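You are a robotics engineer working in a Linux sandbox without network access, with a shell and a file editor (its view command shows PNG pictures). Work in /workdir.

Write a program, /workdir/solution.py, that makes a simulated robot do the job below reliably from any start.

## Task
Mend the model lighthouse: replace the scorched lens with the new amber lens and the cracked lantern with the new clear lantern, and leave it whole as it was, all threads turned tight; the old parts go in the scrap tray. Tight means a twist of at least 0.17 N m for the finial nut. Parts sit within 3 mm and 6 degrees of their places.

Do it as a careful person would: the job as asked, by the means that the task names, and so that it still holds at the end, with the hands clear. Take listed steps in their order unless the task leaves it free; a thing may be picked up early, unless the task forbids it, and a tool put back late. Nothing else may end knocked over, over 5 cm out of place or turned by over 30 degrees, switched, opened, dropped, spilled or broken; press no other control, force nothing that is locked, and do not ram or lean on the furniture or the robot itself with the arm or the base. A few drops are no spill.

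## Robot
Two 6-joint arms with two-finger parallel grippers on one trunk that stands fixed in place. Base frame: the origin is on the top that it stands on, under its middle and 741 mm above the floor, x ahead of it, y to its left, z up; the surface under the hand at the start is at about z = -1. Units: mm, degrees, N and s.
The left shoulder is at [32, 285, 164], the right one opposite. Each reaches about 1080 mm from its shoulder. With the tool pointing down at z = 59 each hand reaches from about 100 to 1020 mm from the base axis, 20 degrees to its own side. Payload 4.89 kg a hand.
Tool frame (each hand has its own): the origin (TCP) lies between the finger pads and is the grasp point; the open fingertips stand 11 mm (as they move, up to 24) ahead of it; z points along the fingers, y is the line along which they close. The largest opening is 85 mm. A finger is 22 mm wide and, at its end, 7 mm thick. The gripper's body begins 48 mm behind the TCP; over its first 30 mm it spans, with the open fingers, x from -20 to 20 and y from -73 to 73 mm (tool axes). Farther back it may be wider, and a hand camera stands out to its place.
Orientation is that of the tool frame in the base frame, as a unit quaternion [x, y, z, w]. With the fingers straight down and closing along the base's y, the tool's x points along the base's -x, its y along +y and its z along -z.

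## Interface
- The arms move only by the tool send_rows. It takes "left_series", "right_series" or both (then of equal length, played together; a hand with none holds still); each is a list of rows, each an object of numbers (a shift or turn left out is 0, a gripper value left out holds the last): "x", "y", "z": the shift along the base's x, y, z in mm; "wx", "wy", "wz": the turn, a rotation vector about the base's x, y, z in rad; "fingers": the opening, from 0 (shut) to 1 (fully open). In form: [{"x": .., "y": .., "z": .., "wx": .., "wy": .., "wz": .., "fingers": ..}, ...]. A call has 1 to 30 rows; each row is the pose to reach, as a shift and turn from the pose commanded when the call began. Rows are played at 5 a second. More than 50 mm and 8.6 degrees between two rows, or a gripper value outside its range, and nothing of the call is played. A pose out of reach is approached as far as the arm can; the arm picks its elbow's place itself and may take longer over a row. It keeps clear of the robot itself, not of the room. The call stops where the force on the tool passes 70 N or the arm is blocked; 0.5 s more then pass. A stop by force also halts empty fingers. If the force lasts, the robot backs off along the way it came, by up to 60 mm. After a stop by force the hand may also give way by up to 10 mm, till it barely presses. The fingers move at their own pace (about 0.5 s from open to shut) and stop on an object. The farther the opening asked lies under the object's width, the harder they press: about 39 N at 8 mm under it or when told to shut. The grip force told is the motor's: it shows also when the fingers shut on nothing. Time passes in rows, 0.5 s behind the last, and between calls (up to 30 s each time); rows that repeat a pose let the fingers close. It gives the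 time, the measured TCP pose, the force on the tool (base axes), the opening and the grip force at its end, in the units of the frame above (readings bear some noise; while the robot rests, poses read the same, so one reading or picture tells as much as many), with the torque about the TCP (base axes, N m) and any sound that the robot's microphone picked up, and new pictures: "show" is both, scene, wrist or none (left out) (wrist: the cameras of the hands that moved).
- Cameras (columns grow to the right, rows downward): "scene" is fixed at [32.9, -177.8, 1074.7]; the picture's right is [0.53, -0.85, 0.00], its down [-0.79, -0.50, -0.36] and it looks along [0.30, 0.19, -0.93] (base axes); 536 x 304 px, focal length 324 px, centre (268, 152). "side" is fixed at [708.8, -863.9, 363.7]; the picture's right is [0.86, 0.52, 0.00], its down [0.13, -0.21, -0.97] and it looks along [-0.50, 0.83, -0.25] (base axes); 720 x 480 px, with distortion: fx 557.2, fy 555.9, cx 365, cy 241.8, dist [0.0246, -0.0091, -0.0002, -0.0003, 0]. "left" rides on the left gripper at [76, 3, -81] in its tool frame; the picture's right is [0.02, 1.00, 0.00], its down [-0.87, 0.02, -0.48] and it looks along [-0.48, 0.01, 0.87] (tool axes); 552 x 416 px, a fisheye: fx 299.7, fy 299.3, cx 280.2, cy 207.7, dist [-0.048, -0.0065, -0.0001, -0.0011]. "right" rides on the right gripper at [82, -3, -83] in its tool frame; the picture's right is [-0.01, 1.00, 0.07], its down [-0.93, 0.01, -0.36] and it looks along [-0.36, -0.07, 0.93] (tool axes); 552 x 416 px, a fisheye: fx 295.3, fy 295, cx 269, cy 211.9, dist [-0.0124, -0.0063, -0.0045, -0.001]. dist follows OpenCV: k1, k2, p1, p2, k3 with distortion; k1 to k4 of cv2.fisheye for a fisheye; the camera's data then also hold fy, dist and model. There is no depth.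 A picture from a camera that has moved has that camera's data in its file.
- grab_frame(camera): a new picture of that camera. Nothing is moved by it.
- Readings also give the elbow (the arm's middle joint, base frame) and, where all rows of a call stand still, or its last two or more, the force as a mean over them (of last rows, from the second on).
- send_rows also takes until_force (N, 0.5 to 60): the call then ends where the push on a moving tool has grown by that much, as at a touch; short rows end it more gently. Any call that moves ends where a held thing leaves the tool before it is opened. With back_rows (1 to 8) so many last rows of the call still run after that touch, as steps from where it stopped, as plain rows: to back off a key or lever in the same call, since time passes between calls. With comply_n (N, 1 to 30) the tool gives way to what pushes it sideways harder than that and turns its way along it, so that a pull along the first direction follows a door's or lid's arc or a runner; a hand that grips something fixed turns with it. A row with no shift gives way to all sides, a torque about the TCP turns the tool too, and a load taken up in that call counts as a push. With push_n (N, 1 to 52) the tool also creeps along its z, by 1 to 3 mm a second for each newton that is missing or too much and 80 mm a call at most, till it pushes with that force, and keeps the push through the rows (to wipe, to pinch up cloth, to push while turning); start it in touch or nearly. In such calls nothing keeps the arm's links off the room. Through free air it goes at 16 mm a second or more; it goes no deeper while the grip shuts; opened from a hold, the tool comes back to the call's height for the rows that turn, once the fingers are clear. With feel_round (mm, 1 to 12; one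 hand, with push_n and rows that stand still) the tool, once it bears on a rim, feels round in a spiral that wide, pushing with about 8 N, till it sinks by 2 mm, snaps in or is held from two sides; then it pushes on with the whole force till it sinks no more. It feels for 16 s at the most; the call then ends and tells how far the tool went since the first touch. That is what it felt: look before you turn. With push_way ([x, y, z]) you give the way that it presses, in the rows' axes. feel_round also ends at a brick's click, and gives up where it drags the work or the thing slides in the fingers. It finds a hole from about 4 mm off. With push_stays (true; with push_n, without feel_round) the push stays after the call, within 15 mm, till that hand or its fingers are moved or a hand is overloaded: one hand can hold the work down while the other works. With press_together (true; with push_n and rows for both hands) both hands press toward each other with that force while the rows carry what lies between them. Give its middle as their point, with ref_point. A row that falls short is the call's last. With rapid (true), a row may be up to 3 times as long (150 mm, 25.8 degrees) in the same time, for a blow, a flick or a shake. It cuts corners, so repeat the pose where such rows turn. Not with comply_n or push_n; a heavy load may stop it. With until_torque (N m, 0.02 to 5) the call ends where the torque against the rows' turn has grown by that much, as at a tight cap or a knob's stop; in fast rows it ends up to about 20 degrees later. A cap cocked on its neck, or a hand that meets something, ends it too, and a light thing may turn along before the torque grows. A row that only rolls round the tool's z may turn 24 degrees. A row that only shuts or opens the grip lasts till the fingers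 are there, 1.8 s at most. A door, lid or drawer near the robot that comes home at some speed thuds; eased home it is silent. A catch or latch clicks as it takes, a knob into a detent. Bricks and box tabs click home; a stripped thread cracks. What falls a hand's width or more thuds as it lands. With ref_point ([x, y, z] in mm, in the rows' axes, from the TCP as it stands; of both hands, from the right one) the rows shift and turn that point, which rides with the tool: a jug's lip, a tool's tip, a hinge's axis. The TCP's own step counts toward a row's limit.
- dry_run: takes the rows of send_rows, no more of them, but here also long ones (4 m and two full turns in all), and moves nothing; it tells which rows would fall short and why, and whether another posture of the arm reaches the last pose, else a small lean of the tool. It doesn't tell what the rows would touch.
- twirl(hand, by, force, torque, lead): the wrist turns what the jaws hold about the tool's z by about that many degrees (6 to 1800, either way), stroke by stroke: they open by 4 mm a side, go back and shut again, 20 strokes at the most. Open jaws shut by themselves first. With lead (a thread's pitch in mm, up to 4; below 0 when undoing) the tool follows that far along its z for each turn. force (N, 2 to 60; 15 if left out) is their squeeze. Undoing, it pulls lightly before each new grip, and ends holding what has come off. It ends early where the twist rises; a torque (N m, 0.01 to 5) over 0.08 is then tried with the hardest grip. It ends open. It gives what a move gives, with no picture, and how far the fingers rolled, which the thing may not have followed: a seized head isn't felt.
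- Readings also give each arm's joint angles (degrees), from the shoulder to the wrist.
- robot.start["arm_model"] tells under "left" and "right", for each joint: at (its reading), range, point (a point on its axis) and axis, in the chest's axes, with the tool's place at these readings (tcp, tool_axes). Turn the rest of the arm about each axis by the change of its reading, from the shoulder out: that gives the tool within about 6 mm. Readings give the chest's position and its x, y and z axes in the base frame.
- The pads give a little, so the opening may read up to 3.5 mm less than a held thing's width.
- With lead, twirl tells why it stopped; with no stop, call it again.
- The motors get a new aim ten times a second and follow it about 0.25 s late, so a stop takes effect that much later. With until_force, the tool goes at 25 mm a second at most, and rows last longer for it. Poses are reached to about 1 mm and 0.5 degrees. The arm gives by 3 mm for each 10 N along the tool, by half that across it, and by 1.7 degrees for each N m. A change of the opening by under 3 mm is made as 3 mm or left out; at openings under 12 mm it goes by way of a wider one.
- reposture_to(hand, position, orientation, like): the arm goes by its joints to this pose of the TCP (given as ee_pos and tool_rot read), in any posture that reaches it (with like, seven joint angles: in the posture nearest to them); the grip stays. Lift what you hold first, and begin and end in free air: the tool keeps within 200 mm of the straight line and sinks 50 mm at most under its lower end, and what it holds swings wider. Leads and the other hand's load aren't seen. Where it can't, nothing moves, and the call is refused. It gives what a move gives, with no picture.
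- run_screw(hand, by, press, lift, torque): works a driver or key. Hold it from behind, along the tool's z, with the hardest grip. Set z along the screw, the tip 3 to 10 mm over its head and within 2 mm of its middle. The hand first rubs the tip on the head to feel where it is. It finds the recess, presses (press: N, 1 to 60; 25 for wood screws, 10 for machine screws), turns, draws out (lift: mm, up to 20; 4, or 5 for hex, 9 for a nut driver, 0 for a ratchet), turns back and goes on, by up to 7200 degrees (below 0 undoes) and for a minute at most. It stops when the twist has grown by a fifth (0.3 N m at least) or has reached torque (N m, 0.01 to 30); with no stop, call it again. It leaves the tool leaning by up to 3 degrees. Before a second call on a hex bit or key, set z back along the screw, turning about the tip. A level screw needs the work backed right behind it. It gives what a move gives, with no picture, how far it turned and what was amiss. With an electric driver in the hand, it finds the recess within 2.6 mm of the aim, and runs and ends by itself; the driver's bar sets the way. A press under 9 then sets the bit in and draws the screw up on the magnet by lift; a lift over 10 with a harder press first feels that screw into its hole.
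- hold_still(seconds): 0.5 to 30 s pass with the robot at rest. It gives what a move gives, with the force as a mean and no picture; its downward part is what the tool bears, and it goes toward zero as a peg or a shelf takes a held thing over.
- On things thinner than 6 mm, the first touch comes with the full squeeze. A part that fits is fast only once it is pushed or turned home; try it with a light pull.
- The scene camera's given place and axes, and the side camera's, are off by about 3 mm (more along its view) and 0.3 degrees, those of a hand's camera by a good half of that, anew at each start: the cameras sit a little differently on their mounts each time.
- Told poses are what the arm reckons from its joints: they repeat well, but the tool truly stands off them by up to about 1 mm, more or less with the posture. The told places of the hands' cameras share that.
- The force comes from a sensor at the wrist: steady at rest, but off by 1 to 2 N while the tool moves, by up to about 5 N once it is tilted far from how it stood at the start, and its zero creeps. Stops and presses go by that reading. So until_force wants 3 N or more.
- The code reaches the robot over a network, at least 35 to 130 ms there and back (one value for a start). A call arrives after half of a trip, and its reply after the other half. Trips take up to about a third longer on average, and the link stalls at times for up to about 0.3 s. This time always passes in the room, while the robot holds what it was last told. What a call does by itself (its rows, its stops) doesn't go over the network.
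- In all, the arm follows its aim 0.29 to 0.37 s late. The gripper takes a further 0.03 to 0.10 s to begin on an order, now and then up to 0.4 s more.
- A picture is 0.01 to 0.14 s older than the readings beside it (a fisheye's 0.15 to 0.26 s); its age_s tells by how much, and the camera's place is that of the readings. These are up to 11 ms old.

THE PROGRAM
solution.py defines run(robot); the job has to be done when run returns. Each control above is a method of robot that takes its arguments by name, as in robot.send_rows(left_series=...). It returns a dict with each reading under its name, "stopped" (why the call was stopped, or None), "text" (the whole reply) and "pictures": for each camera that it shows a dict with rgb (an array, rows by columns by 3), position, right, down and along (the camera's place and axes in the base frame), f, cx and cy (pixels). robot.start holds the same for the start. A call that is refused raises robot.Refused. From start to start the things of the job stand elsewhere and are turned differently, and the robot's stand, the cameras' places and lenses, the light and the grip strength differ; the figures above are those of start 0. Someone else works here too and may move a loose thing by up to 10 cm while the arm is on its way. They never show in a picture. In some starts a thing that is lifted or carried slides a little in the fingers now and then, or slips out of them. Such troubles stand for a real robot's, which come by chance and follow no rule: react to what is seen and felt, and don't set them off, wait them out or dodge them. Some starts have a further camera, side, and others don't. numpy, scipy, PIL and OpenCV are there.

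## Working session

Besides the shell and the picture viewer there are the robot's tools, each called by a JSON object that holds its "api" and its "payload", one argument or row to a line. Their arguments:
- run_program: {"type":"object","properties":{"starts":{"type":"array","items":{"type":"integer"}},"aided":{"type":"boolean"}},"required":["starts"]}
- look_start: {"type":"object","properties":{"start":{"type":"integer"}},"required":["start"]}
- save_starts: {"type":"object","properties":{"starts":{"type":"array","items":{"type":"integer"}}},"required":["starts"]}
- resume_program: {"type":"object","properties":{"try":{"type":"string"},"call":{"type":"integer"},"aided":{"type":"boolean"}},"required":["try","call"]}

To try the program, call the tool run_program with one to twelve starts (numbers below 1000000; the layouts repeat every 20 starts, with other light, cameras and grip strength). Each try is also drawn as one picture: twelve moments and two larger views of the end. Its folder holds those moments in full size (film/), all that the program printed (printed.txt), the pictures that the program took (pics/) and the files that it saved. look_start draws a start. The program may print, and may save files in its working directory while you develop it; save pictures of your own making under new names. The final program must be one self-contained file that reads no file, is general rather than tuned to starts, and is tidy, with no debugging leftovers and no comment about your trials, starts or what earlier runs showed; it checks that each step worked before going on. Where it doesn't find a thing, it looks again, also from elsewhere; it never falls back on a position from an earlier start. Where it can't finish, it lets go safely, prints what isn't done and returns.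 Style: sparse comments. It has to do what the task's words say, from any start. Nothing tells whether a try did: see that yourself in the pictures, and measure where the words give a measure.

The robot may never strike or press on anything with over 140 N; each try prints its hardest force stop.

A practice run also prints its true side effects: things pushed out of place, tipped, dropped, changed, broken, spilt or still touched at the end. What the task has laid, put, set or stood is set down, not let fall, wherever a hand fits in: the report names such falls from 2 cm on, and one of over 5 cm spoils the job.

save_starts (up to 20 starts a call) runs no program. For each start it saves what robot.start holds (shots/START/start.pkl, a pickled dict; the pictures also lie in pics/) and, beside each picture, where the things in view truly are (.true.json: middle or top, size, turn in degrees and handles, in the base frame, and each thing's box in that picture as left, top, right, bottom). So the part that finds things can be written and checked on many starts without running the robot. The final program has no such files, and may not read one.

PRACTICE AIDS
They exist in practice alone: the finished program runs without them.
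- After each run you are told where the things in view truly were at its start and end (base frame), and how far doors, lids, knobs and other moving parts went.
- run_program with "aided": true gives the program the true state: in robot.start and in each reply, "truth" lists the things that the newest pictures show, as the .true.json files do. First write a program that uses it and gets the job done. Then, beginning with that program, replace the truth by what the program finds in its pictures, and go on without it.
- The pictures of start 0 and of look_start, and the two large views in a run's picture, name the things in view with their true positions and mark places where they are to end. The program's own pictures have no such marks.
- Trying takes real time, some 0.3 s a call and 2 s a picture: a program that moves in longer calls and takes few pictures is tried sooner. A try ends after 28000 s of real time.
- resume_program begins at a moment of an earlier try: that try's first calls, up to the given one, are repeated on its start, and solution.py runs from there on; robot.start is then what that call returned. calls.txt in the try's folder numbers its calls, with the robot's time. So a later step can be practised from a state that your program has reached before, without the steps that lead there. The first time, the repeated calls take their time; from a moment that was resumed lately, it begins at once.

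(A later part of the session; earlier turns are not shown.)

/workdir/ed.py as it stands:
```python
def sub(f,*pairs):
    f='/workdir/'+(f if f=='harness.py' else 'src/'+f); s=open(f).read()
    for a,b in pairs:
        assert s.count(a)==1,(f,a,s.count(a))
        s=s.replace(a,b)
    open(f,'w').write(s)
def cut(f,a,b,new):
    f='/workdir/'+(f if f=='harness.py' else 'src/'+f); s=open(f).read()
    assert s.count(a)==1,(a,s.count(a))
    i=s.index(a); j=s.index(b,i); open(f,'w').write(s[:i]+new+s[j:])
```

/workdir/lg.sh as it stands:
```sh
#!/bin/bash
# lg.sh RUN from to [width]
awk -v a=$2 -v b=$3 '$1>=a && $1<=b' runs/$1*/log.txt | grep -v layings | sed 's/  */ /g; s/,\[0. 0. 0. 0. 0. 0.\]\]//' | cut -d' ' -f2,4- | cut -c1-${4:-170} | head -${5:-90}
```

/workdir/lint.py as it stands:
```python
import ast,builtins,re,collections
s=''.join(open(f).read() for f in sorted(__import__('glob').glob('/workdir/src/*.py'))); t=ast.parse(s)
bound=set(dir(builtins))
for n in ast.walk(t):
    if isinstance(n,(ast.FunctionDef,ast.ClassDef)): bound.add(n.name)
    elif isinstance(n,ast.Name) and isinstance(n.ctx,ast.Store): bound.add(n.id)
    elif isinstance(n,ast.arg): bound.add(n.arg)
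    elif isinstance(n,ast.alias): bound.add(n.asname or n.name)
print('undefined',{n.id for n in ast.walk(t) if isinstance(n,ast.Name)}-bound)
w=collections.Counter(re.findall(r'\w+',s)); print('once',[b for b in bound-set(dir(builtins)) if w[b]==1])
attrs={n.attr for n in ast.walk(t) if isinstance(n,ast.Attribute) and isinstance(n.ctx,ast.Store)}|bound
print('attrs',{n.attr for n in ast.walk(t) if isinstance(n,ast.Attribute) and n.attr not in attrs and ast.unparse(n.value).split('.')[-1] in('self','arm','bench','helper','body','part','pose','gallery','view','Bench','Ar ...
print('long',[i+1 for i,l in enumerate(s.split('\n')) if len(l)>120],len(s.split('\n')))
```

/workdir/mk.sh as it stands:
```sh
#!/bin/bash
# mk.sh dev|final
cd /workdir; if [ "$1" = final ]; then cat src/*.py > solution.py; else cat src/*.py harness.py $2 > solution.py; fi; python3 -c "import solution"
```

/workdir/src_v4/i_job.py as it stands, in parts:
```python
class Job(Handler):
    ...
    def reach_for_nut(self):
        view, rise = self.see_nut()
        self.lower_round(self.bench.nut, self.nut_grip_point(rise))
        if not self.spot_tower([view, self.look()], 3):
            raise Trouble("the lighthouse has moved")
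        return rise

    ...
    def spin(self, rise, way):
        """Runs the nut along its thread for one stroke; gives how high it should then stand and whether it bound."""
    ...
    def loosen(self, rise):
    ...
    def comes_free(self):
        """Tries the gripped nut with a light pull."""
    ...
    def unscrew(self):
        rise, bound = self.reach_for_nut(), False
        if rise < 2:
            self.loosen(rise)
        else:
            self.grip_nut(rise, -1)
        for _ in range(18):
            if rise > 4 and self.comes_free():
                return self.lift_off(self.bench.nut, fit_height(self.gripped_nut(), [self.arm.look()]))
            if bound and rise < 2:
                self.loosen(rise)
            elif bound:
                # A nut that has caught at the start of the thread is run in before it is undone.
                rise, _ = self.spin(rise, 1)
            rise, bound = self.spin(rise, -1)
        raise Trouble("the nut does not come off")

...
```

```bash
cd /workdir && ./mk.sh final; for s in 100 103 104; do echo == $s; grep -E "until_torque|spin|wrench" runs/069_start$s/log.txt | sed 's/  */ /g' | sed "s/{'push_n': 10, 'until_torque': 0.07}//" | cut -c1-200 | head -60; done; ./lg.sh 069_start103 66 130 200 120 | grep -E "^[0-9.]+ [lr] |spin"
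```

```text
== 100
 55 60.5 wrench 0.27 -1 . . 
 70 76.2 <- wrench [0.21,0.17,0.14,0.09,0.05,0.02,0.02]
 70 76.2 spin 0.27 -1 
 83 93.9 > l 19  [177.1, -49.6, 173.6] j7 168.2 F [-0.1, -1.5, 9.9] Tz -0.03 w 24.1 g 79.5 
 85 96.0 <- spin [1.21,False]
 85 96.0 spin 1.21 -1 
 93 112.2 > l 19  [177.4, -49.3, 175.0] j7 167.7 F [-1.8, 2.3, 10.6] Tz -0.02 w 24.1 g 79.7 
 94 113.3 <- spin [2.14,False]
 94 113.3 spin 2.14 -1 
 102 129.2 > l 19  [177.3, -48.9, 176.2] j7 167.9 F [0.0, 2.2, 9.8] Tz -0.03 w 24.1 g 79.7 
 103 130.3 <- spin [3.07,False]
 103 130.3 spin 3.07 -1 
 112 145.2 > l 19  [177.4, -49.5, 176.9] j7 168.2 F [-2.6, 0.5, 11.6] Tz -0.04 w 24.1 g 79.9 
 113 146.3 <- spin [4.01,False]
 114 147.3 spin 4.01 -1 
 122 161.5 > l 19  [177.5, -49.7, 177.8] j7 167.8 F [-1.1, 3.0, 9.8] Tz -0.04 w 24.1 g 79.7 
 124 163.6 <- spin [4.94,False]
 125 164.5 spin 4.94 -1 
 133 181.0 > l 19  [177.7, -49.7, 178.3] j7 167.7 F [-0.5, 3.5, 9.6] Tz -0.04 w 24.1 g 79.4 
 135 183.1 <- spin [5.87,False]
 136 184.0 spin 5.87 -1 
 144 197.7 > l 19  [177.5, -49.5, 179.8] j7 167.6 F [-0.9, 2.7, 9.5] Tz -0.04 w 24.1 g 79.7 
 145 198.8 <- spin [6.81,False]
 146 199.8 spin 6.81 -1 
 154 216.5 > l 19  [177.8, -50.0, 179.9] j7 167.9 F [-1.4, 2.9, 9.7] Tz -0.03 w 24.1 g 79.7 
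 155 217.7 <- spin [7.74,False]
== 103
 55 64.6 wrench 0.31 -1 . . 
 68 78.5 <- wrench [0.17,0.16,0.10,0.09,0.06,-0.01,-0.01]
 68 78.5 spin 0.31 -1 
 77 93.6 > l 19  [175.9, -85.4, 177.0] j7 167.9 F [-1.4, 2.0, 8.7] Tz -0.01 w 24.8 g 34.4 
 79 95.7 <- spin [1.24,False]
 79 95.7 spin 1.24 -1 
 87 110.9 > l 19  [175.7, -85.7, 178.3] j7 167.8 F [-0.3, 2.9, 12.6] Tz 0.0 w 24.8 g 34.9 
 89 113.2 <- spin [2.17,False]
 89 113.2 spin 2.17 -1 
 97 127.9 > l 19  [175.9, -85.7, 179.2] j7 167.7 F [-1.2, 2.2, 12.1] Tz 0.0 w 24.8 g 35.0 
 98 129.1 <- spin [3.10,False]
 98 129.1 spin 3.10 -1 
 106 143.3 > l 19  [175.8, -86.0, 179.5] j7 167.8 F [-1.7, 2.6, 9.4] Tz -0.03 w 24.8 g 34.8 
 108 145.4 <- spin [4.04,False]
 109 146.4 spin 4.04 -1 
 117 162.8 > l 19  [175.9, -86.1, 181.0] j7 168.0 F [-0.6, 1.6, 8.5] Tz -0.01 w 24.8 g 34.2 
 119 165.0 <- spin [4.97,False]
 120 166.0 spin 4.97 -1 
 128 182.8 > l 19  [176.0, -86.0, 182.3] j7 167.8 F [-0.2, 1.6, 8.8] Tz -0.02 w 24.8 g 35.4 
 130 184.9 <- spin [5.90,False]
 131 185.9 spin 5.90 -1 
 139 201.7 > l 19  [176.1, -85.6, 183.2] j7 134.3 F [-0.8, 0.3, -0.4] Tz 0.01 w 24.8 g 35.3 stopped in row 19 (left hand): the torque grew by the amount asked; th 
 139 201.7 <- spin [6.74,True]
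 140 202.7 spin 6.74 1 
 150 220.2 > l 29  [176.3, -87.7, 182.1] j7 -168.1 F [3.4, -0.3, 11.4] Tz 0.04 w 24.8 g 34.6 
 151 221.4 <- spin [5.81,False]
 151 221.4 spin 5.81 -1 
 159 235.2 > l 19  [175.3, -86.5, 182.4] j7 167.7 F [-1.6, 3.5, 12.6] Tz -0.03 w 24.8 g 34.4 
 160 236.4 <- spin [6.74,False]
 161 237.4 spin 6.74 -1 
 169 252.4 > l 19  [175.5, -87.4, 183.7] j7 167.7 F [-1.2, 2.4, 9.2] Tz -0.01 w 24.8 g 35.2 
 171 254.5 <- spin [7.67,False]
 172 255.5 spin 7.67 -1 
 180 271.5 > l 19  [175.3, -86.8, 183.4] j7 167.7 F [-1.0, 1.7, 9.6] Tz -0.01 w 24.8 g 34.9 
 182 273.7 <- spin [8.60,False]
== 104
 54 64.6 wrench 0.30 -1 . . 
 68 80.0 <- wrench [0.22,0.16,0.15,0.10,0.06,0.01,0.01]
 68 80.0 spin 0.30 -1 
 76 93.0 > l 19  [329.5, -138.7, 184.8] j7 167.9 F [-1.2, 1.4, 9.7] Tz -0.04 w 25.5 g 33.1 
 78 95.3 <- spin [1.23,False]
 78 95.3 spin 1.23 -1 
 86 111.0 > l 19  [329.5, -138.8, 185.3] j7 167.9 F [-1.3, 2.0, 12.0] Tz -0.04 w 25.5 g 33.1 
 87 112.2 <- spin [2.16,False]
 87 112.2 spin 2.16 -1 
 95 128.2 > l 19  [329.4, -138.7, 186.3] j7 168.3 F [-1.4, 1.8, 9.6] Tz -0.04 w 25.5 g 32.3 
 97 130.5 <- spin [3.10,False]
 97 130.5 spin 3.10 -1 
 105 144.9 > l 19  [329.4, -138.5, 186.9] j7 168.1 F [-1.7, 1.1, 9.6] Tz -0.04 w 25.2 g 32.6 
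 107 147.1 <- spin [4.03,False]
 108 148.1 spin 4.03 -1 
 116 163.3 > l 19  [329.2, -138.5, 188.6] j7 168.1 F [-1.6, 1.8, 9.7] Tz -0.03 w 25.2 g 33.1 
 118 165.5 <- spin [4.96,False]
 119 166.6 spin 4.96 -1 
 127 180.9 > l 19  [329.3, -138.5, 189.3] j7 167.8 F [-1.3, 2.1, 11.5] Tz -0.04 w 25.5 g 32.8 
 128 182.2 <- spin [5.90,False]
 129 183.2 spin 5.90 -1 
 137 197.7 > l 19  [329.6, -138.7, 189.2] j7 167.9 F [-0.9, 0.9, 9.9] Tz -0.02 w 25.5 g 32.6 
 138 198.9 <- spin [6.83,False]
68 spin 0.31 -1 
79 <- spin [1.24,False]
79 spin 1.24 -1 
89 <- spin [2.17,False]
89 spin 2.17 -1 
98 <- spin [3.10,False]
98 spin 3.10 -1 
108 <- spin [4.04,False]
109 spin 4.04 -1 
119 <- spin [4.97,False]
120 spin 4.97 -1 
```

```bash
cd /workdir && cat x_jam.py; for r in 057_start76 058_start76 059_start75 061_start95 061_start97 061_start99; do echo == $r; grep -E "until_torque|spin |wrench|tower B" runs/$r/log.txt | sed 's/  */ /g' | sed "s/{'push_n': 10, 'until_torque': 0.07}//; s/tower B.*lighthouse tower/tower/" | cut -c1-170 | head -24; done
```

```text
CASES={'056_start76':143,'056_start75':145,'056_start80':162}
def _run(robot):
    for r,call in CASES.items():
        V=[v for v in pickle.load(open(f'/workdir/runs/{r}/views.pkl','rb')) if v[0]<=call]
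        if np.linalg.norm((V[-1][2][0]-robot.start['right_ee_pos'])[:2])<12: break
    job=Job(robot); S=[s for s in pickle.load(open(f'/workdir/runs/{r}/states.pkl','rb')) if s[0]<=call]; restore(job,S[-1][3])
    v=V[-1]; job.arm.mount,job.arm.ground,job.arm.calibrated=v[3],v[4],True
    L=[l for l in open(f'/workdir/runs/{r}/log.txt') if ' tower B(' in l and int(l.split()[0])<=call][-1]
    t=L.split('B([')[1]; job.bench.gallery=Body(GALLERY,np.array(t.split(']')[0].split(),float),float(t.split('] s')[1].split()[0]))
    job.withdraw()
    note(r,job.attempt(job.park,job.bench.nut,tries=3)); note(tru('finial nut'),tru('lighthouse tower'))
== 057_start76
 5 197.4 tower@5 [344.0, -37.0, 73.0] z[-8.0, 155.0] yaw-85.0 tilt0 finial nut@5 [344.0, -37.0, 162.0] z[150.0, 174.0] yaw111.0 tilt0
 18 214.1 tower@18 [344.0, -37.0, 73.0] z[-8.0, 155.0] yaw-85.0 tilt0 finial nut@18 [344.0, -37.0, 176.0] z[164.0, 188.0] yaw110.0 tilt0
== 058_start76
 5 226.1 tower@5 [345.0, -35.0, 73.0] z[-8.0, 155.0] yaw-41.0 tilt0 finial nut@5 [345.0, -36.0, 162.0] z[150.0, 174.0] yaw157.0 tilt0
 19 241.5 tower@19 [345.0, -36.0, 73.0] z[-8.0, 155.0] yaw-41.0 tilt0 finial nut@19 [345.0, -36.0, 176.0] z[164.0, 188.0] yaw157.0 tilt0
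== 059_start75
 5 197.3 tower@5 [188.0, 42.0, 78.0] z[-4.0, 159.0] yaw-61.0 tilt0 finial nut@5 [187.0, 42.0, 165.0] z[153.0, 177.0] yaw-35.0 tilt0
 13 208.8 spin -1 -0.01 
 14 209.7 > r 19  [186.0, 42.1, 181.3] j7 164.9 F [0.1, 2.9, -0.3] Tz 0.01 w 24.8 g 56.6 stopped in row 2 (right hand): the torque grew by the amount asked; th 
 14 209.7 <- spin [0.01,True]
 21 218.0 spin 1 0.01 
 22 227.3 > r 29  [186.0, 42.2, 180.9] j7 168.1 F [-1.7, -2.5, 9.1] Tz 0.03 w 24.5 g 56.7 
 22 227.3 <- spin [-0.93,False]
 30 234.1 spin -1 0.00 
 31 241.4 > r 19  [186.1, 42.3, 181.5] j7 -167.9 F [-1.6, -2.0, 9.1] Tz -0.04 w 24.5 g 56.8 
 31 241.4 <- spin [0.93,False]
 40 251.9 spin -1 -0.01 
 41 256.8 > r 19  [185.3, 41.9, 181.9] j7 -167.8 F [0.1, -2.6, 10.0] Tz -0.02 w 24.8 g 56.6 
 41 256.8 <- spin [0.93,False]
 50 264.0 tower@50 [187.0, 43.0, 78.0] z[-4.0, 159.0] yaw-49.0 tilt0 finial nut@50 [186.0, 42.0, 183.0] z[170.0, 195.0] yaw-57.0 tilt0
== 061_start95
 14 18.4 tower@14 [187.0, 42.0, 78.0] z[-4.0, 159.0] yaw-68.0 tilt0 finial nut@14 [187.0, 41.0, 160.0] z[148.0, 172.0] yaw-68.0 tilt0
 42 42.9 tower@42 [187.0, 42.0, 78.0] z[-4.0, 159.0] yaw-68.0 tilt0 finial nut@42 [187.0, 41.0, 160.0] z[148.0, 172.0] yaw-68.0 tilt0
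 45 46.2 tower@45 [187.0, 42.0, 78.0] z[-4.0, 159.0] yaw-68.0 tilt0 finial nut@45 [187.0, 41.0, 160.0] z[148.0, 172.0] yaw-68.0 tilt0
 49 51.5 wrench 0.07 -1 . . 
 62 65.7 <- wrench [0.25,0.20,0.15,0.12,0.04,0.02]
 62 65.7 spin 0.07 -1 
 70 79.2 > r 19  [187.0, 41.8, 177.5] j7 -168.3 F [-1.4, -2.5, 9.6] Tz -0.01 w 24.8 g 58.6 
 71 80.4 <- spin [1.01,False]
 71 80.4 spin 1.01 -1 
 81 92.2 > r 19  [186.8, 41.6, 178.0] j7 152.8 F [0.4, -0.1, 0.9] Tz 0.05 w 24.8 g 58.9 stopped in row 3 (right hand): the torque grew by the amount asked; th 
 81 92.2 <- spin [1.05,True]
 81 92.2 wrench 1.05 -1 . . 
 94 104.8 <- wrench [0.00,-0.01,-0.02]
 94 104.8 spin 1.05 -1 
 102 117.7 > r 19  [186.9, 41.6, 178.8] j7 -167.7 F [-1.4, -3.4, 10.1] Tz 0.01 w 24.8 g 58.6 
 103 118.9 <- spin [1.98,False]
 103 118.9 spin 1.98 -1 
 111 133.8 > r 19  [186.5, 41.8, 180.0] j7 -167.6 F [-1.2, -3.2, 10.6] Tz 0.01 w 24.8 g 58.7 
 112 135.0 <- spin [2.92,False]
 112 135.0 spin 2.92 -1 
 120 149.1 > r 19  [186.8, 41.7, 180.6] j7 -167.7 F [-0.5, -2.7, 10.1] Tz -0.01 w 24.8 g 59.2 
 121 150.3 <- spin [3.85,False]
 121 150.3 spin 3.85 -1 
 130 165.8 > r 19  [186.9, 42.2, 181.7] j7 -167.8 F [-2.0, -3.3, 9.9] Tz 0.0 w 24.8 g 58.6 
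== 061_start97
 15 20.4 tower@15 [364.0, -20.0, 76.0] z[-7.0, 160.0] yaw-120.0 tilt0 finial nut@15 [363.0, -20.0, 160.0] z[148.0, 172.0] yaw-120.0 tilt0
 43 43.0 tower@43 [364.0, -20.0, 76.0] z[-7.0, 160.0] yaw-120.0 tilt0 finial nut@43 [363.0, -20.0, 160.0] z[148.0, 172.0] yaw-120.0 tilt0
 46 46.2 tower@46 [364.0, -20.0, 76.0] z[-7.0, 160.0] yaw-120.0 tilt0 finial nut@46 [363.0, -20.0, 160.0] z[148.0, 172.0] yaw-120.0 tilt0
 49 50.3 wrench 0.03 -1 . . 
 58 59.5 <- wrench [0.09,0.08,0.04,0.04]
 58 59.5 spin 0.03 -1 
 66 70.4 > r 19  [363.1, -20.0, 178.4] j7 -168.4 F [-2.3, -2.5, 9.7] Tz -0.01 w 25.3 g 32.8 
 68 72.4 <- spin [0.96,False]
 68 72.4 spin 0.96 -1 
 76 85.3 > r 19  [363.1, -19.9, 179.5] j7 -167.7 F [-2.2, -2.3, 10.4] Tz -0.01 w 25.3 g 33.1 
 77 86.4 <- spin [1.90,False]
 77 86.4 spin 1.90 -1 
 85 99.3 > r 19  [363.1, -19.8, 180.0] j7 -167.8 F [-2.2, -1.2, 9.6] Tz -0.01 w 25.3 g 32.6 
 87 101.4 <- spin [2.83,False]
 87 101.4 spin 2.83 -1 
 96 116.1 > r 19  [363.3, -19.9, 180.8] j7 -167.7 F [-2.9, -2.1, 10.0] Tz 0.0 w 25.3 g 32.7 
 97 117.2 <- spin [3.76,False]
 97 117.2 spin 3.76 -1 
 105 132.9 > r 19  [363.6, -19.7, 182.5] j7 -168.2 F [-2.7, -2.1, 10.1] Tz -0.01 w 25.5 g 32.5 
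 106 134.0 <- spin [4.70,False]
 107 134.9 spin 4.70 -1 
 115 148.2 > r 19  [363.2, -19.5, 182.3] j7 -167.4 F [-1.3, -0.9, 9.8] Tz -0.01 w 25.5 g 32.4 
 116 149.4 <- spin [5.63,False]
 124 155.6 tower@124 [364.0, -20.0, 76.0] z[-7.0, 160.0] yaw-120.0 tilt0 finial nut@124 [363.0, -19.0, 182.0] z[170.0, 194.0] yaw118.0 tilt0
== 061_start99
 14 18.2 tower@14 [335.0, -73.0, 80.0] z[-1.0, 160.0] yaw-122.0 tilt0 finial nut@14 [334.0, -73.0, 160.0] z[148.0, 172.0] yaw-122.0 tilt0
 42 40.9 tower@42 [335.0, -73.0, 80.0] z[-1.0, 160.0] yaw-122.0 tilt0 finial nut@42 [334.0, -73.0, 160.0] z[148.0, 172.0] yaw-122.0 tilt0
 45 44.0 tower@45 [335.0, -73.0, 80.0] z[-1.0, 160.0] yaw-122.0 tilt0 finial nut@45 [334.0, -73.0, 160.0] z[148.0, 172.0] yaw-122.0 tilt0
 48 48.0 wrench 0.02 -1 . . 
 62 62.0 <- wrench [0.21,0.19,0.14,0.09,0.05,0.01,0.01]
 62 62.0 spin 0.02 -1 
 70 74.5 > r 19  [334.9, -73.2, 178.4] j7 -168.2 F [-1.3, -1.5, 9.9] Tz -0.04 w 24.3 g 72.4 
 72 76.4 <- spin [0.95,False]
 72 76.4 spin 0.95 -1 
 80 87.3 > r 19  [335.0, -73.1, 179.0] j7 81.0 F [0.5, -0.8, 0.3] Tz 0.01 w 24.9 g 72.7 stopped in row 6 (right hand): the torque grew by the amount asked; th 
 80 87.3 <- spin [1.19,True]
 80 87.3 wrench 1.19 -1 . . 
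 94 100.5 <- wrench [0.00,0.01,-0.01]
 94 100.5 spin 1.19 -1 
 104 114.1 > r 19  [336.1, -72.2, 179.2] j7 -168.0 F [0.8, -2.3, 9.3] Tz -0.05 w 24.3 g 72.9 
 106 116.1 <- spin [2.12,False]
 106 116.1 spin 2.12 -1 
 114 130.4 > r 19  [336.1, -72.3, 180.0] j7 -168.0 F [1.1, -2.1, 9.7] Tz -0.03 w 24.0 g 73.4 
 115 131.4 <- spin [3.06,False]
 115 131.4 spin 3.06 -1 
 123 145.8 > r 19  [335.6, -72.6, 180.9] j7 -167.7 F [1.8, 1.2, 9.3] Tz -0.04 w 24.3 g 72.9 
 125 147.7 <- spin [3.99,False]
 125 147.7 spin 3.99 -1 
 134 163.7 > r 19  [336.7, -72.2, 182.5] j7 -167.8 F [-0.8, 1.2, 9.6] Tz -0.04 w 24.3 g 72.6 
```

```bash
cd /workdir && for r in 056_start75 056_start76 056_start80; do echo == $r; grep -E "push_n|spin |wrench|tower B" runs/$r/log.txt | sed 's/  */ /g' | sed "s/tower B.*lighthouse tower/tower/" | awk '$1>120' | cut -c1-190 | head -22; done; cat src/h_handler.py
```

```text
== 056_start75
 126 166.5 spin -1 0.02 
 127 167.5 > r 19 {'push_n': 10, 'until_torque': 0.07} [186.7, 42.2, 182.0] j7 157.5 F [0.9, 2.4, -0.2] Tz 0.02 w 24.8 g 56.3 stopped in row 3 (right hand): the torque grew by the amount ask
 127 167.5 <- spin [0.03,True]
 135 176.4 spin -1 0.01 
 136 184.1 > r 19 {'push_n': 10, 'until_torque': 0.07} [186.4, 41.1, 182.3] j7 -167.9 F [-1.0, 1.1, 10.5] Tz 0.0 w 24.8 g 56.6 
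 136 184.1 <- spin [0.93,False]
 151 197.3 tower@151 [188.0, 42.0, 78.0] z[-4.0, 159.0] yaw-61.0 tilt0 finial nut@151 [187.0, 42.0, 165.0] z[153.0, 177.0] yaw-35.0 tilt0
 154 201.2 wrench 4.83 -1 . 
 166 216.1 <- wrench [0.37,0.37,0.30,0.37,0.48]
 166 216.1 wrench_steadied -1 . 
 186 245.8 tower@186 [186.0, 42.0, 78.0] z[-4.0, 159.0] yaw-61.0 tilt0 finial nut@186 [186.0, 42.0, 165.0] z[153.0, 177.0] yaw-33.0 tilt0
 190 250.6 wrench 5.26 -1 . 
 215 274.4 <- wrench .
 227 296.6 <- wrench_steadied .
 232 302.6 tower@232 [186.0, 42.0, 78.0] z[-4.0, 159.0] yaw-61.0 tilt0 finial nut@232 [186.0, 42.0, 165.0] z[153.0, 177.0] yaw-33.0 tilt0
 238 309.2 wrench 4.58 -1 . 
 250 322.1 <- wrench [0.40,0.40,0.30,0.35,0.45]
 250 322.1 wrench_steadied -1 . 
 270 351.6 tower@270 [185.0, 42.0, 78.0] z[-4.0, 159.0] yaw-60.0 tilt0 finial nut@270 [185.0, 42.0, 165.0] z[153.0, 177.0] yaw-32.0 tilt0
 274 356.4 wrench 5.32 -1 . 
 298 379.3 <- wrench .
 310 402.4 <- wrench_steadied .
== 056_start76
 127 171.5 spin -1 -0.01 
 128 178.8 > r 19 {'push_n': 10, 'until_torque': 0.07} [343.9, -37.2, 180.3] j7 -167.9 F [-2.6, -0.9, 10.3] Tz -0.02 w 24.8 g 67.8 
 128 178.8 <- spin [0.93,False]
 143 192.9 tower@143 [344.0, -37.0, 73.0] z[-8.0, 155.0] yaw-85.0 tilt0 finial nut@143 [344.0, -37.0, 162.0] z[150.0, 174.0] yaw111.0 tilt0
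 146 196.8 wrench 6.97 -1 . 
 164 216.5 <- wrench [0.59,0.80,0.84,0.76,0.76,0.78,0.79,0.72,0.74,0.76]
 164 216.5 wrench_steadied -1 . 
 182 244.3 tower@182 [345.0, -36.0, 73.0] z[-8.0, 155.0] yaw-41.0 tilt0 finial nut@182 [345.0, -37.0, 162.0] z[150.0, 174.0] yaw157.0 tilt0
 186 249.1 wrench 6.24 -1 . 
 210 272.1 <- wrench .
 222 294.1 <- wrench_steadied .
 227 299.6 tower@227 [345.0, -35.0, 73.0] z[-8.0, 155.0] yaw-40.0 tilt0 finial nut@227 [345.0, -36.0, 162.0] z[150.0, 174.0] yaw158.0 tilt0
 232 305.3 wrench 6.39 -1 . 
 250 323.4 <- wrench [0.71,0.83,0.70,0.68,0.70,0.69,0.74,0.73,0.75,0.70]
 250 323.4 wrench_steadied -1 . 
 268 352.6 tower@268 [345.0, -35.0, 73.0] z[-8.0, 155.0] yaw9.0 tilt0 finial nut@268 [346.0, -36.0, 162.0] z[150.0, 174.0] yaw-154.0 tilt0
 271 356.6 wrench 6.85 -1 . 
 297 381.0 <- wrench .
 309 401.8 <- wrench_steadied .
 314 407.4 tower@314 [345.0, -35.0, 73.0] z[-8.0, 155.0] yaw8.0 tilt0 finial nut@314 [346.0, -35.0, 162.0] z[150.0, 174.0] yaw-154.0 tilt0
 317 411.3 wrench 6.68 -1 . 
 329 424.6 <- wrench [0.58,0.78,0.75,0.72,0.79]
== 056_start80
 129 187.8 spin -1 0.00 
 130 193.9 > l 19 {'push_n': 10, 'until_torque': 0.07} [176.9, -48.4, 179.8] j7 167.9 F [-2.2, 1.9, 10.5] Tz -0.02 w 23.4 g 55.9 
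 130 193.9 <- spin [0.93,False]
 138 205.2 spin -1 -0.01 
 139 210.9 > l 19 {'push_n': 10, 'until_torque': 0.07} [177.0, -48.9, 179.7] j7 168.0 F [-1.3, 3.2, 10.4] Tz -0.01 w 23.4 g 54.8 
 139 210.9 <- spin [0.93,False]
 152 226.2 spin -1 0.00 
 153 232.3 > l 19 {'push_n': 10, 'until_torque': 0.07} [176.8, -48.7, 180.8] j7 167.6 F [-1.7, 2.8, 10.3] Tz -0.03 w 24.1 g 55.2 
 153 232.3 <- spin [0.93,False]
 168 246.7 tower@168 [178.0, -49.0, 77.0] z[-1.0, 156.0] yaw-121.0 tilt0 finial nut@168 [177.0, -49.0, 162.0] z[151.0, 174.0] yaw52.0 tilt0
 172 251.7 wrench 6.34 -1 . 
 187 269.6 <- wrench [0.34,0.29,0.21,0.07,0.12,0.30,0.32,0.39]
 187 269.6 wrench_steadied -1 . 
 207 304.2 tower@207 [178.0, -49.0, 77.0] z[-1.0, 156.0] yaw-120.0 tilt0 finial nut@207 [177.0, -49.0, 162.0] z[151.0, 174.0] yaw55.0 tilt0
 211 309.1 wrench 6.07 -1 . 
 239 337.2 <- wrench .
 251 361.8 <- wrench_steadied .
 256 368.1 tower@256 [178.0, -49.0, 77.0] z[-1.0, 156.0] yaw-120.0 tilt0 finial nut@256 [177.0, -49.0, 162.0] z[151.0, 174.0] yaw55.0 tilt0
 259 372.1 wrench 5.95 -1 . 
 273 388.3 <- wrench [0.41,0.35,0.24,0.05,0.12,0.36,0.39,0.40]
 273 388.3 wrench_steadied -1 . 
 292 421.8 tower@292 [177.0, -48.0, 77.0] z[-1.0, 156.0] yaw-119.0 tilt0 finial nut@292 [177.0, -48.0, 162.0] z[151.0, 174.0] yaw56.0 tilt0
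class Handler(Finder):
    """Takes, carries and sets down the parts."""

    PECKS = [turn(UP, 137.5 * k).apply([0.55 * k ** 0.5, 0, 0]) for k in (0, *range(14))]

    def __init__(self, robot):
        super().__init__(robot)
        self.in_hand = self.held_width = None

    @property
    def load(self):
        """The held part as it is in the room."""
        return self.in_hand.moved(self.arm.tcp, self.arm.rotation)

    @load.setter
    def load(self, body):
        self.in_hand = body.moved(-self.arm.tcp).moved(0, self.arm.rotation.inv())

    def holding(self):
        return self.arm.squeeze > 8 and self.arm.opening > 0.4 * self.held_width

    def shut_on(self, part, width):
        self.held_width = width
        opening = self.arm.fingers(0 if part is self.bench.nut else width - 4.5)
        if not self.holding() or not -3.5 < opening - width < 2:
            self.arm.fingers(width + 16)
            raise Trouble(f"the fingers missed the {part.name}")

    def note_load(self, part, body):
        self.held = part
        x, y, z = turn(UP, -self.arm.yaw).apply(body.axis)
        if abs(y) < 0.7:
            body = replace(body, rotation=leaning(self.arm.yaw, np.degrees(np.arctan2(x, z))))
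        self.load = fit(body, [self.arm.look()], (1, 1, 0.05, 0.1, 0.3, 1))[0]

    def check_load(self):
        """Looks whether the held part has slid in the fingers."""
        views, before = [self.arm.look()], self.load
        if not self.holding():
            raise Trouble(f"the {self.held.name} has slipped out")
        now = fit(before, views, (0.5, 0.5, 0.03, 0.1, 0.3, 0), reaches=(2, 1.5, 1.5))[0]
        if now.match < np.clip(0.85 * before.match, 0.45, 0.72) or apart(now.middle, before.middle) > 0.7:
            now = fit(before, views, (2, 2, 2, 0.3, 4, 0))[0]
            if now.match < max(0.8 * before.match, 0.45):
                guesses = [slide(before.changed(np.array([0, 0, rise, 0, lean, 0])), views, 9)
                           for rise in range(-12, 22, 3) for lean in (0, -9, 9, -18, 18, -30, 30)]
                guesses.sort(key=lambda body: -body.match)
                now = best([now] + [fit(guess, views, (3, 3, 3, 0.3, 8, 0))[0] for guess in guesses[:8]])
        self.load = now

    def layings(self, part, axis):
        """The pitches that lay down a part with this axis in the tool frame, each with what speaks against it."""
        if abs(axis[1]) > 0.7:
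            ways = [(90, 0.0)]
        else:
            lean = np.degrees(np.arctan2(-axis[0], -axis[2]))
            ways = {(rest, wrapped(lean - sign * rest, 180 if part.reversible else 360))
                    for rest in part.rests for sign in (1, -1)}
        return [((0 if self.bench.is_scrap(part) else rest) + abs(pitch) / 8, pitch)
                for rest, pitch in ways if -68 < pitch < 38]

    def grip_point(self, part, foot):
        return foot + (part.grip + tip_reach(self.bench.width(part))) * UP

    def grasps(self, part, body):
        """The ways to take a part; those after which it cannot be laid down more upright cost the most."""
        arm, bench, width = self.arm, self.bench, self.bench.width(part)
        if bench.aloft(body.middle):
            yaws = arm.yaws(body.middle, 180, heading_of(body.middle - bench.gallery.foot))
            return [self.aimed(Pose(body.middle, yaw, 0, width), part, body) for yaw in yaws]
        spacing = (180, heading_of(body.axis)) if body.lying else (10, arm.yaw)
        ways, poses = [(yaw, width) for yaw in arm.yaws(body.middle, *spacing)], []
        if abs(body.tilt - 90) < 12:
            length = part.shape.height * body.scale
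            ways += [(yaw, length) for yaw in arm.yaws(body.middle, 180, heading_of(body.axis) + 90)]
        for (yaw, across), pitch in product(ways, (0, 30, -30, -60)):
            laying, _ = min(self.layings(part, pointing(yaw, pitch).inv().apply(body.axis)))
            idle = body.lying and laying > body.tilt - 15 and not bench.is_scrap(part)
            cost = (abs(pitch) + laying) / 4 + 4 * (across != width) + 10 * idle
            poses.append(self.aimed(Pose(body.middle, yaw, pitch, across, cost), part, body))
        return poses

    def aimed(self, pose, part, body):
        """The pose shifted so that its pads take the part."""
        if body.tilt < 10 and not pose.pitch:
            return replace(pose, tcp=self.grip_point(part, body.point(part.waist) - part.waist * UP))
        floor = self.bench.gallery.point(Bench.RAIL)[2] if self.bench.aloft(body.middle) else body.bottom
        tips = body.point(part.waist) + pose.rotation.apply([2.5, 0, 9])
        tips[2] = max(tips[2], floor + 1.5 + 11 * abs(np.sin(np.radians(pose.pitch))))
        return replace(pose, tcp=tips - pose.rotation.apply(UP) * tip_reach(pose.width))

    def lower_round(self, part, tcp, pitch=0.0):
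        """Lowers the open fingers round a part."""
        arm = self.arm
        arm.settle(tcp, pointing(arm.yaw, pitch), 1.0)
        if arm.shift(UP * (tcp[2] - arm.tcp[2]), step=4, until_force=5):
            arm.shift(1.5 * UP)
            if arm.tcp[2] > tcp[2] + 4:
                raise Trouble(f"the fingers met something beside the {part.name}")

    def drag_clear(self, part):
        """Pulls a part that lies hemmed in a little way into the open, by any grip that fits."""
        arm, body, place = self.arm, part.body, self.bench.floor(part.body.middle)
        sizes = body.scale * np.array([2 * part.shape.radius, part.shape.height])
        pose = self.handiest((self.aimed(Pose(place, yaw, pitch, np.hypot(*sizes) - 6, pitch / 8), part, body)
                              for yaw in arm.yaws(place) for pitch in (0, 18)), part)
        way = max((turn(UP, heading).apply([45, 0, 0]) for heading in range(0, 360, 20)),
                  key=lambda way: self.bench.room(place + np.outer([0.3, 0.6, 1], way), part).sum())
        self.travel(pose.tcp + 120 * UP, pose.yaw, pose.pitch, pose.width + 14)
        self.lower_round(part, pose.tcp, pose.pitch)
        arm.fingers(sizes.min() - 5)
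        arm.shift(way + 3 * UP, step=5, until_force=8)
        arm.fingers(pose.width + 14)
        part.body = body.moved(at_height(arm.tcp - pose.tcp, 0))
        arm.shift(50 * UP)

    def pick_up(self, part):
        """Picks up a loose part as it lies; tells whether it stands upright in a plumb hand."""
        for dragged in (False, True):
            views = self.find(part)
            pose = self.handiest(self.grasps(part, part.body), part)
            hemmed_in, aloft = self.bench.crowding(pose, part) > 14, self.bench.aloft(part.body.middle)
            if dragged or aloft or not (hemmed_in and part.body.lying):
                break
            self.drag_clear(part)
        arm = self.arm
        self.bench.bad_grasps.append(pose)  # until it has worked
        above = 2 * (part.body.middle[2] - part.body.bottom) - part.grip + 8
        if pose.pitch or abs(pose.yaw - arm.yaw) > 15:
            self.travel(pose.tcp + 130 * UP, pose.yaw, pose.pitch)
        wary = hemmed_in or self.bench.near_clutter(pose)
        arm.go(pose.tcp + above * UP, pose.yaw, pose.pitch, pose.width + 14, **GENTLY if wary else {})
        for lowered in (False, True):
            views.append(self.look())
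            part.body = self.recognise(part, part.body, views, 5)
            if not part.body:
                raise Trouble(f"the {part.name} has moved")
            if not lowered:
                self.lower_round(part, self.aimed(pose, part, part.body).tcp, pose.pitch)
        self.shut_on(part, pose.width)
        self.bench.bad_grasps.remove(pose)
        self.note_load(part, part.body)
        arm.go(arm.tcp + (75 if aloft else 40) * UP, pitch=pose.pitch, **GENTLY if aloft else {"step": 15})
        return part.body.tilt < 10 and not pose.pitch

    def take_off(self, part):
        arm, bench = self.arm, self.bench
        views = [self.find_tower(40, opening=bench.width(part) + 16)]
        body = self.recognise(part, bench.seated(part), views, 2)
        if not body:
            bench.lose(part)
            raise Trouble(f"the {part.name} is not on the rod")
        arm.go(self.grip_point(part, body.foot) + (part.shape.height - part.grip + 5) * UP)
        self.lower_round(part, self.grip_point(part, body.foot))
        views.append(self.look())
        if not self.spot_tower(views, 3):
            raise Trouble("the lighthouse has moved")
        body = bench.fit_flat(body, views)
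        arm.settle(body.foot, pointing(arm.yaw), 0.6)
        self.shut_on(part, bench.width(part))
        self.lift_off(part, body)

    def lift_off(self, part, body):
        arm, bench = self.arm, self.bench
        self.note_load(part, body)
        start = arm.tcp
        if arm.shift(UP * (bench.gallery.point(GALLERY.height + 10) - body.foot)[2], step=5, until_force=9):
            if self.holding():
                arm.touch_down(arm.tcp[2] - start[2])
                self.release()
            self.held = None
            raise Trouble(f"the {part.name} did not come off the rod")
        bench.stack.remove(part)

    def clings(self, body, lift):
        """Whether a body has gone along with the pads, which were opened and lifted."""
        views, across = [self.arm.look()], self.arm.rotation.apply([0, 1, 0])
        seen = best(fit_height(body.moved(side * across), views) for side in (0, -6, 6))
        shift = seen.foot - body.foot
        risen = lift > 0 and body.match > 0.45 and shift[2] > 0.8 * lift
        return seen.match > 0.45 and (risen or abs(shift @ across) > 4)

    def let_go(self, body, lift=0):
        """Opens the fingers round a body; where it clings to them, shuts them and tries again."""
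        arm, width = self.arm, self.arm.opening
        for _ in range(12):
            z = arm.tcp[2]
            arm.fingers(width + 12)
            if arm.tcp[2] > z - 1.5:
                arm.shift(lift * UP)
                if not self.clings(body, lift):
                    return
                arm.shift(-lift * UP)
            arm.fingers(width - 3)
        arm.fingers(width + 12)

    def release(self):
        body = self.load
        self.let_go(body, lift=5)
        self.held.body, self.held = replace(body, scale=self.bench.gallery.scale), None

    def tcp_to_lay(self, place, yaw, pitch):
        body = self.in_hand.moved(0, pointing(yaw, pitch))
        tips = pointing(yaw, pitch).apply([[x, 0, tip_reach(self.held_width)] for x in (-11, 11)])
        return place - at_height(body.middle, min(body.bottom, *tips[:, 2]))

    def laying_pose(self, place, yaw, pitch, cost):
        """The pose that lays the held part down, with the grasp that is then to stand it up."""
        part, body = self.held, self.in_hand.moved(0, pointing(yaw, pitch)).resting_on(place)
        pose = Pose(self.tcp_to_lay(place, yaw, pitch), yaw, pitch, self.held_width, cost)
        if not body.lying or self.bench.is_scrap(part):
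            return pose
        then = self.ranked([grasp for grasp in self.grasps(part, body) if grasp.pitch >= 0], part)[0]
        return replace(pose, cost=cost + 2 * then.cost, then=then)

    def set_down(self, places):
        """Sets the held part down on the handiest of the places, as upright as the hand can."""
        part, arm = self.held, self.arm
        pose = self.handiest([self.laying_pose(place, yaw, pitch, 2 * rank + cost) for rank, place in enumerate(places)
                              for cost, pitch in self.layings(part, self.in_hand.axis)
                              for yaw in arm.yaws(place, 15)], part)
        yaw = pose.yaw
        place = pose.tcp - self.tcp_to_lay(0, yaw, pose.pitch)
        self.travel(pose.tcp + 50 * UP, yaw, pose.pitch)
        before = self.in_hand.axis
        self.check_load()
        pitch = np.clip(pose.pitch + np.degrees(np.cross(before, self.in_hand.axis)[1]), -68, 38)
        tcp = self.tcp_to_lay(place, yaw, pitch)
        touched = arm.glide(tcp + 8 * UP, yaw, pitch, step=5, until_force=5) or arm.touch_down(20)
        if not self.holding():
            raise Trouble(f"the {part.name} has slipped out")
        if not touched or arm.tcp[2] > tcp[2] + 7:
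            self.bench.bad_spots.append(place)
            raise Trouble(f"the {part.name} did not come to stand")
        self.release()
        arm.shift(45 * UP)

    def set_aside(self):
        self.set_down(self.bench.free_spots(self.arms, self.bench.gallery.foot, self.held))

    def upright_at(self, foot, yaw):
        """The TCP and pitch that stand the held part upright at a place."""
        x, _, z = self.in_hand.axis
        pitch = np.degrees(np.arctan2(-x, -z))
        pitch = pitch if abs(pitch) > 1.5 else 0.0
        return foot - pointing(yaw, pitch).apply(self.in_hand.foot), pitch

    def peck(self, yaw, offset, high, low):
        """Lowers the held part on the tower's axis between two heights; gives the height where it touched."""
        arm, gallery = self.arm, self.bench.gallery
        self.check_load()
        if self.held is not self.bench.roof and self.grip_point(self.held, self.load.foot)[2] > arm.tcp[2] + 5:
            raise Trouble(f"the {self.held.name} has slid too deep between the fingers")
        foot = at_height(gallery.foot, min(self.load.foot[2], gallery.point(high)[2]))
        tcp, pitch = self.upright_at(foot + pointing(yaw).apply(offset), yaw)
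        if abs(pitch - arm.angles[1]) > 1 or arm.tcp[2] > tcp[2] + 2:
            arm.glide(tcp, yaw, pitch, step=4, until_force=4)
        arm.settle(tcp, pointing(yaw, pitch))
        if not arm.touch_down(self.load.foot[2] - gallery.point(low)[2]) or not self.holding():
            raise Trouble(f"the {self.held.name} did not meet the tower")
        return gallery.to_own(self.load.foot)[2]

    def put_on_rod(self, entry, deep_enough):
        """Lowers the held part over the rod, through its tight entry, until it rests deep enough."""
        part, arm, bench = self.held, self.arm, self.bench
        view = self.find_tower(self.in_hand.foot[2] + 25, back=45)
        yaw = arm.yaw
        self.check_load()
        tcp, pitch = self.upright_at(bench.gallery.point(GALLERY.height + 14), yaw)
        arm.go(tcp, yaw, pitch)
        if part is not bench.roof and not self.spot_tower([view, self.look()], 3):
            raise Trouble("the lighthouse has moved")
        # A touch beside the hole tells how far the part really is from the camera.
        error = bench.gallery.scale * (self.peck(yaw, (0, 3.5, 0), entry + 6, entry - 10) - entry)
        view = arm.look()
        ray = self.load.middle - view.camera()[0]
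        self.load = fit(self.load.moved(-error * ray / ray[2]), [view], (1, 1, 0.03, 0.1, 0.3, 1))[0]
        for offset in self.PECKS if abs(error) < 6 else ():
            arm.shift(2.5 * UP)
            if self.peck(yaw, offset, entry + 4, part.seat - 7) < deep_enough:
                return
        raise Trouble(f"the {part.name} did not go onto the tower")
```

```bash
cd /workdir && python - <<'E'
from ed import sub
sub('src/i_job.py',
("""        rise, bound = self.reach_for_nut(), False
        if rise < 2:""","""        rise, stuck = self.reach_for_nut(), False
        if rise < 2:"""),
("""        for _ in range(18):
            if rise > 4 and self.comes_free():""","""        for _ in range(24):
            if rise > 4 and self.comes_free():"""),
("""            if bound and rise < 2:
                self.loosen(rise)
            elif bound:""","""            if stuck and rise < 2:
                self.loosen(rise)
            elif stuck:"""),
("""            rise, bound = self.spin(rise, -1)
        raise""","""            before = rise
            rise, bound = self.spin(rise, -1)
            stuck = bound and rise - before < 0.15 * self.THREAD_PITCH
        raise"""))
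E
./mk.sh final && python lint.py; diff final_v1.py solution.py; grep -n -E "open\(|pickle|truth|print\(|^import|^from" solution.py
```

```text
undefined set()
once []
attrs {'setter'}
long [] 1631
2:from dataclasses import dataclass, replace
3:from functools import cached_property
4:from itertools import chain, islice, product
6:import cv2
7:import numpy as np
8:from scipy import ndimage
9:from scipy.spatial.transform import Rotation
1628:            print(f"Stopped: {mishap}. Not done: {'; '.join(name for name, *_ in steps[index:])}.")
1630:    print("The lighthouse is mended.")Traceback (most recent call last):
  File "<stdin>", line 2, in <module>
  File "/workdir/ed.py", line 2, in sub
    f='/workdir/'+(f if f=='harness.py' else 'src/'+f); s=open(f).read()
                                                          ~~~~^^^
FileNotFoundError: [Errno 2] No such file or directory: '/workdir/src/src/i_job.py'
```

{"api": "run_program", "payload": {
  "starts": [110,111,112,113,114,115,116,117,118,119,120,123]
}}

```text
start 110: the simulator could not run this start; take another

start 111: the simulator could not run this start; take another

start 112: the simulator could not run this start; take another

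start 113: the simulator could not run this start; take another

start 114: the simulator could not run this start; take another

start 115: the simulator could not run this start; take another

start 116: the simulator could not run this start; take another

start 117: the simulator could not run this start; take another

start 118: the simulator could not run this start; take another

start 119: the simulator could not run this start; take another

start 120: the simulator could not run this start; take another

start 123: the simulator could not run this start; take another
```

```bash
cd /workdir && python - <<'E'
from ed import sub
sub('i_job.py',
("""        rise, bound = self.reach_for_nut(), False
        if rise < 2:""","""        rise, stuck = self.reach_for_nut(), False
        if rise < 2:"""),
("""        for _ in range(18):
            if rise > 4 and self.comes_free():""","""        for _ in range(24):
            if rise > 4 and self.comes_free():"""),
("""            if bound and rise < 2:
                self.loosen(rise)
            elif bound:""","""            if stuck and rise < 2:
                self.loosen(rise)
            elif stuck:"""),
("""            rise, bound = self.spin(rise, -1)
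        raise""","""            before = rise
            rise, bound = self.spin(rise, -1)
            stuck = bound and rise - before < 0.15 * self.THREAD_PITCH
        raise"""))
E
./mk.sh final && python lint.py; diff final_v1.py solution.py; df -h /workdir /tmp; du -sh runs shots; free -g; ls runs | tail -5; ps aux --sort=-%mem | head -5
```

```text
undefined set()
once []
attrs {'setter'}
long [] 1633
1481c1481
<         rise, bound = self.reach_for_nut(), False
---
>         rise, stuck = self.reach_for_nut(), False
1486c1486
<         for _ in range(18):
---
>         for _ in range(24):
1489c1489
<             if bound and rise < 2:
---
>             if stuck and rise < 2:
1491c1491
<             elif bound:
---
>             elif stuck:
1493a1494
>             before = rise
1494a1496
>             stuck = bound and rise - before < 0.15 * self.THREAD_PITCH
Filesystem      Size  Used Avail Use% Mounted on
/dev/vda        252G  6.7G   75G   9% /
/dev/vda        252G  6.7G   75G   9% /
5.0G	runs
252M	shots
               total        used        free      shared  buff/cache   available
Mem:               3           0           3           0           0           3
Swap:              0           0           0
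070_start117
070_start118
070_start119
070_start120
070_start123
USER       PID %CPU %MEM    VSZ   RSS TTY      STAT START   TIME COMMAND
root         1  0.5  0.3  67008 14624 ?        S<Ll 06:54   4:21 /process_api --firecracker-init --addr 0.0.0.0:2024 --max-ws-buffer-size 32768 --block-local-connections --log-vsock-port 5002 --control-vsock-port 5001 --listen-vsock-port 2024 --tcp-readiness-only --auth-required
agent      452  0.0  0.1   6352  5372 ?        Ss   06:54   0:00 bash /dev/fd/3
agent    12439  0.0  0.1   7112  4224 ?        R    20:52   0:00 ps aux --sort=-%mem
```

```bash
cd /workdir && ls -la runs/070_start110 runs/070_start123; cat runs/070_start110/printed.txt 2>/dev/null | head
```

```text
runs/070_start110:
total 124
drwxr-xr-x   4 agent agent  4096 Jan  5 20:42 .
drwxr-xr-x 187 agent agent  4096 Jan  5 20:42 ..
drwxr-xr-x   2 agent agent 24576 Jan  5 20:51 .link
drwxr-xr-x   2 agent agent 12288 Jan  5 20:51 pics
-rw-r--r--   1 agent agent     0 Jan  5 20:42 printed.txt
-rw-r--r--   1 agent agent 75563 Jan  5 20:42 solution.py

runs/070_start123:
total 116
drwxr-xr-x   4 agent agent  4096 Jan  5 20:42 .
drwxr-xr-x 187 agent agent  4096 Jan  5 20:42 ..
drwxr-xr-x   2 agent agent 20480 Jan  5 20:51 .link
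drwxr-xr-x   2 agent agent 12288 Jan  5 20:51 pics
-rw-r--r--   1 agent agent     0 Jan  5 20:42 printed.txt
-rw-r--r--   1 agent agent 75563 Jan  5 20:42 solution.py
```

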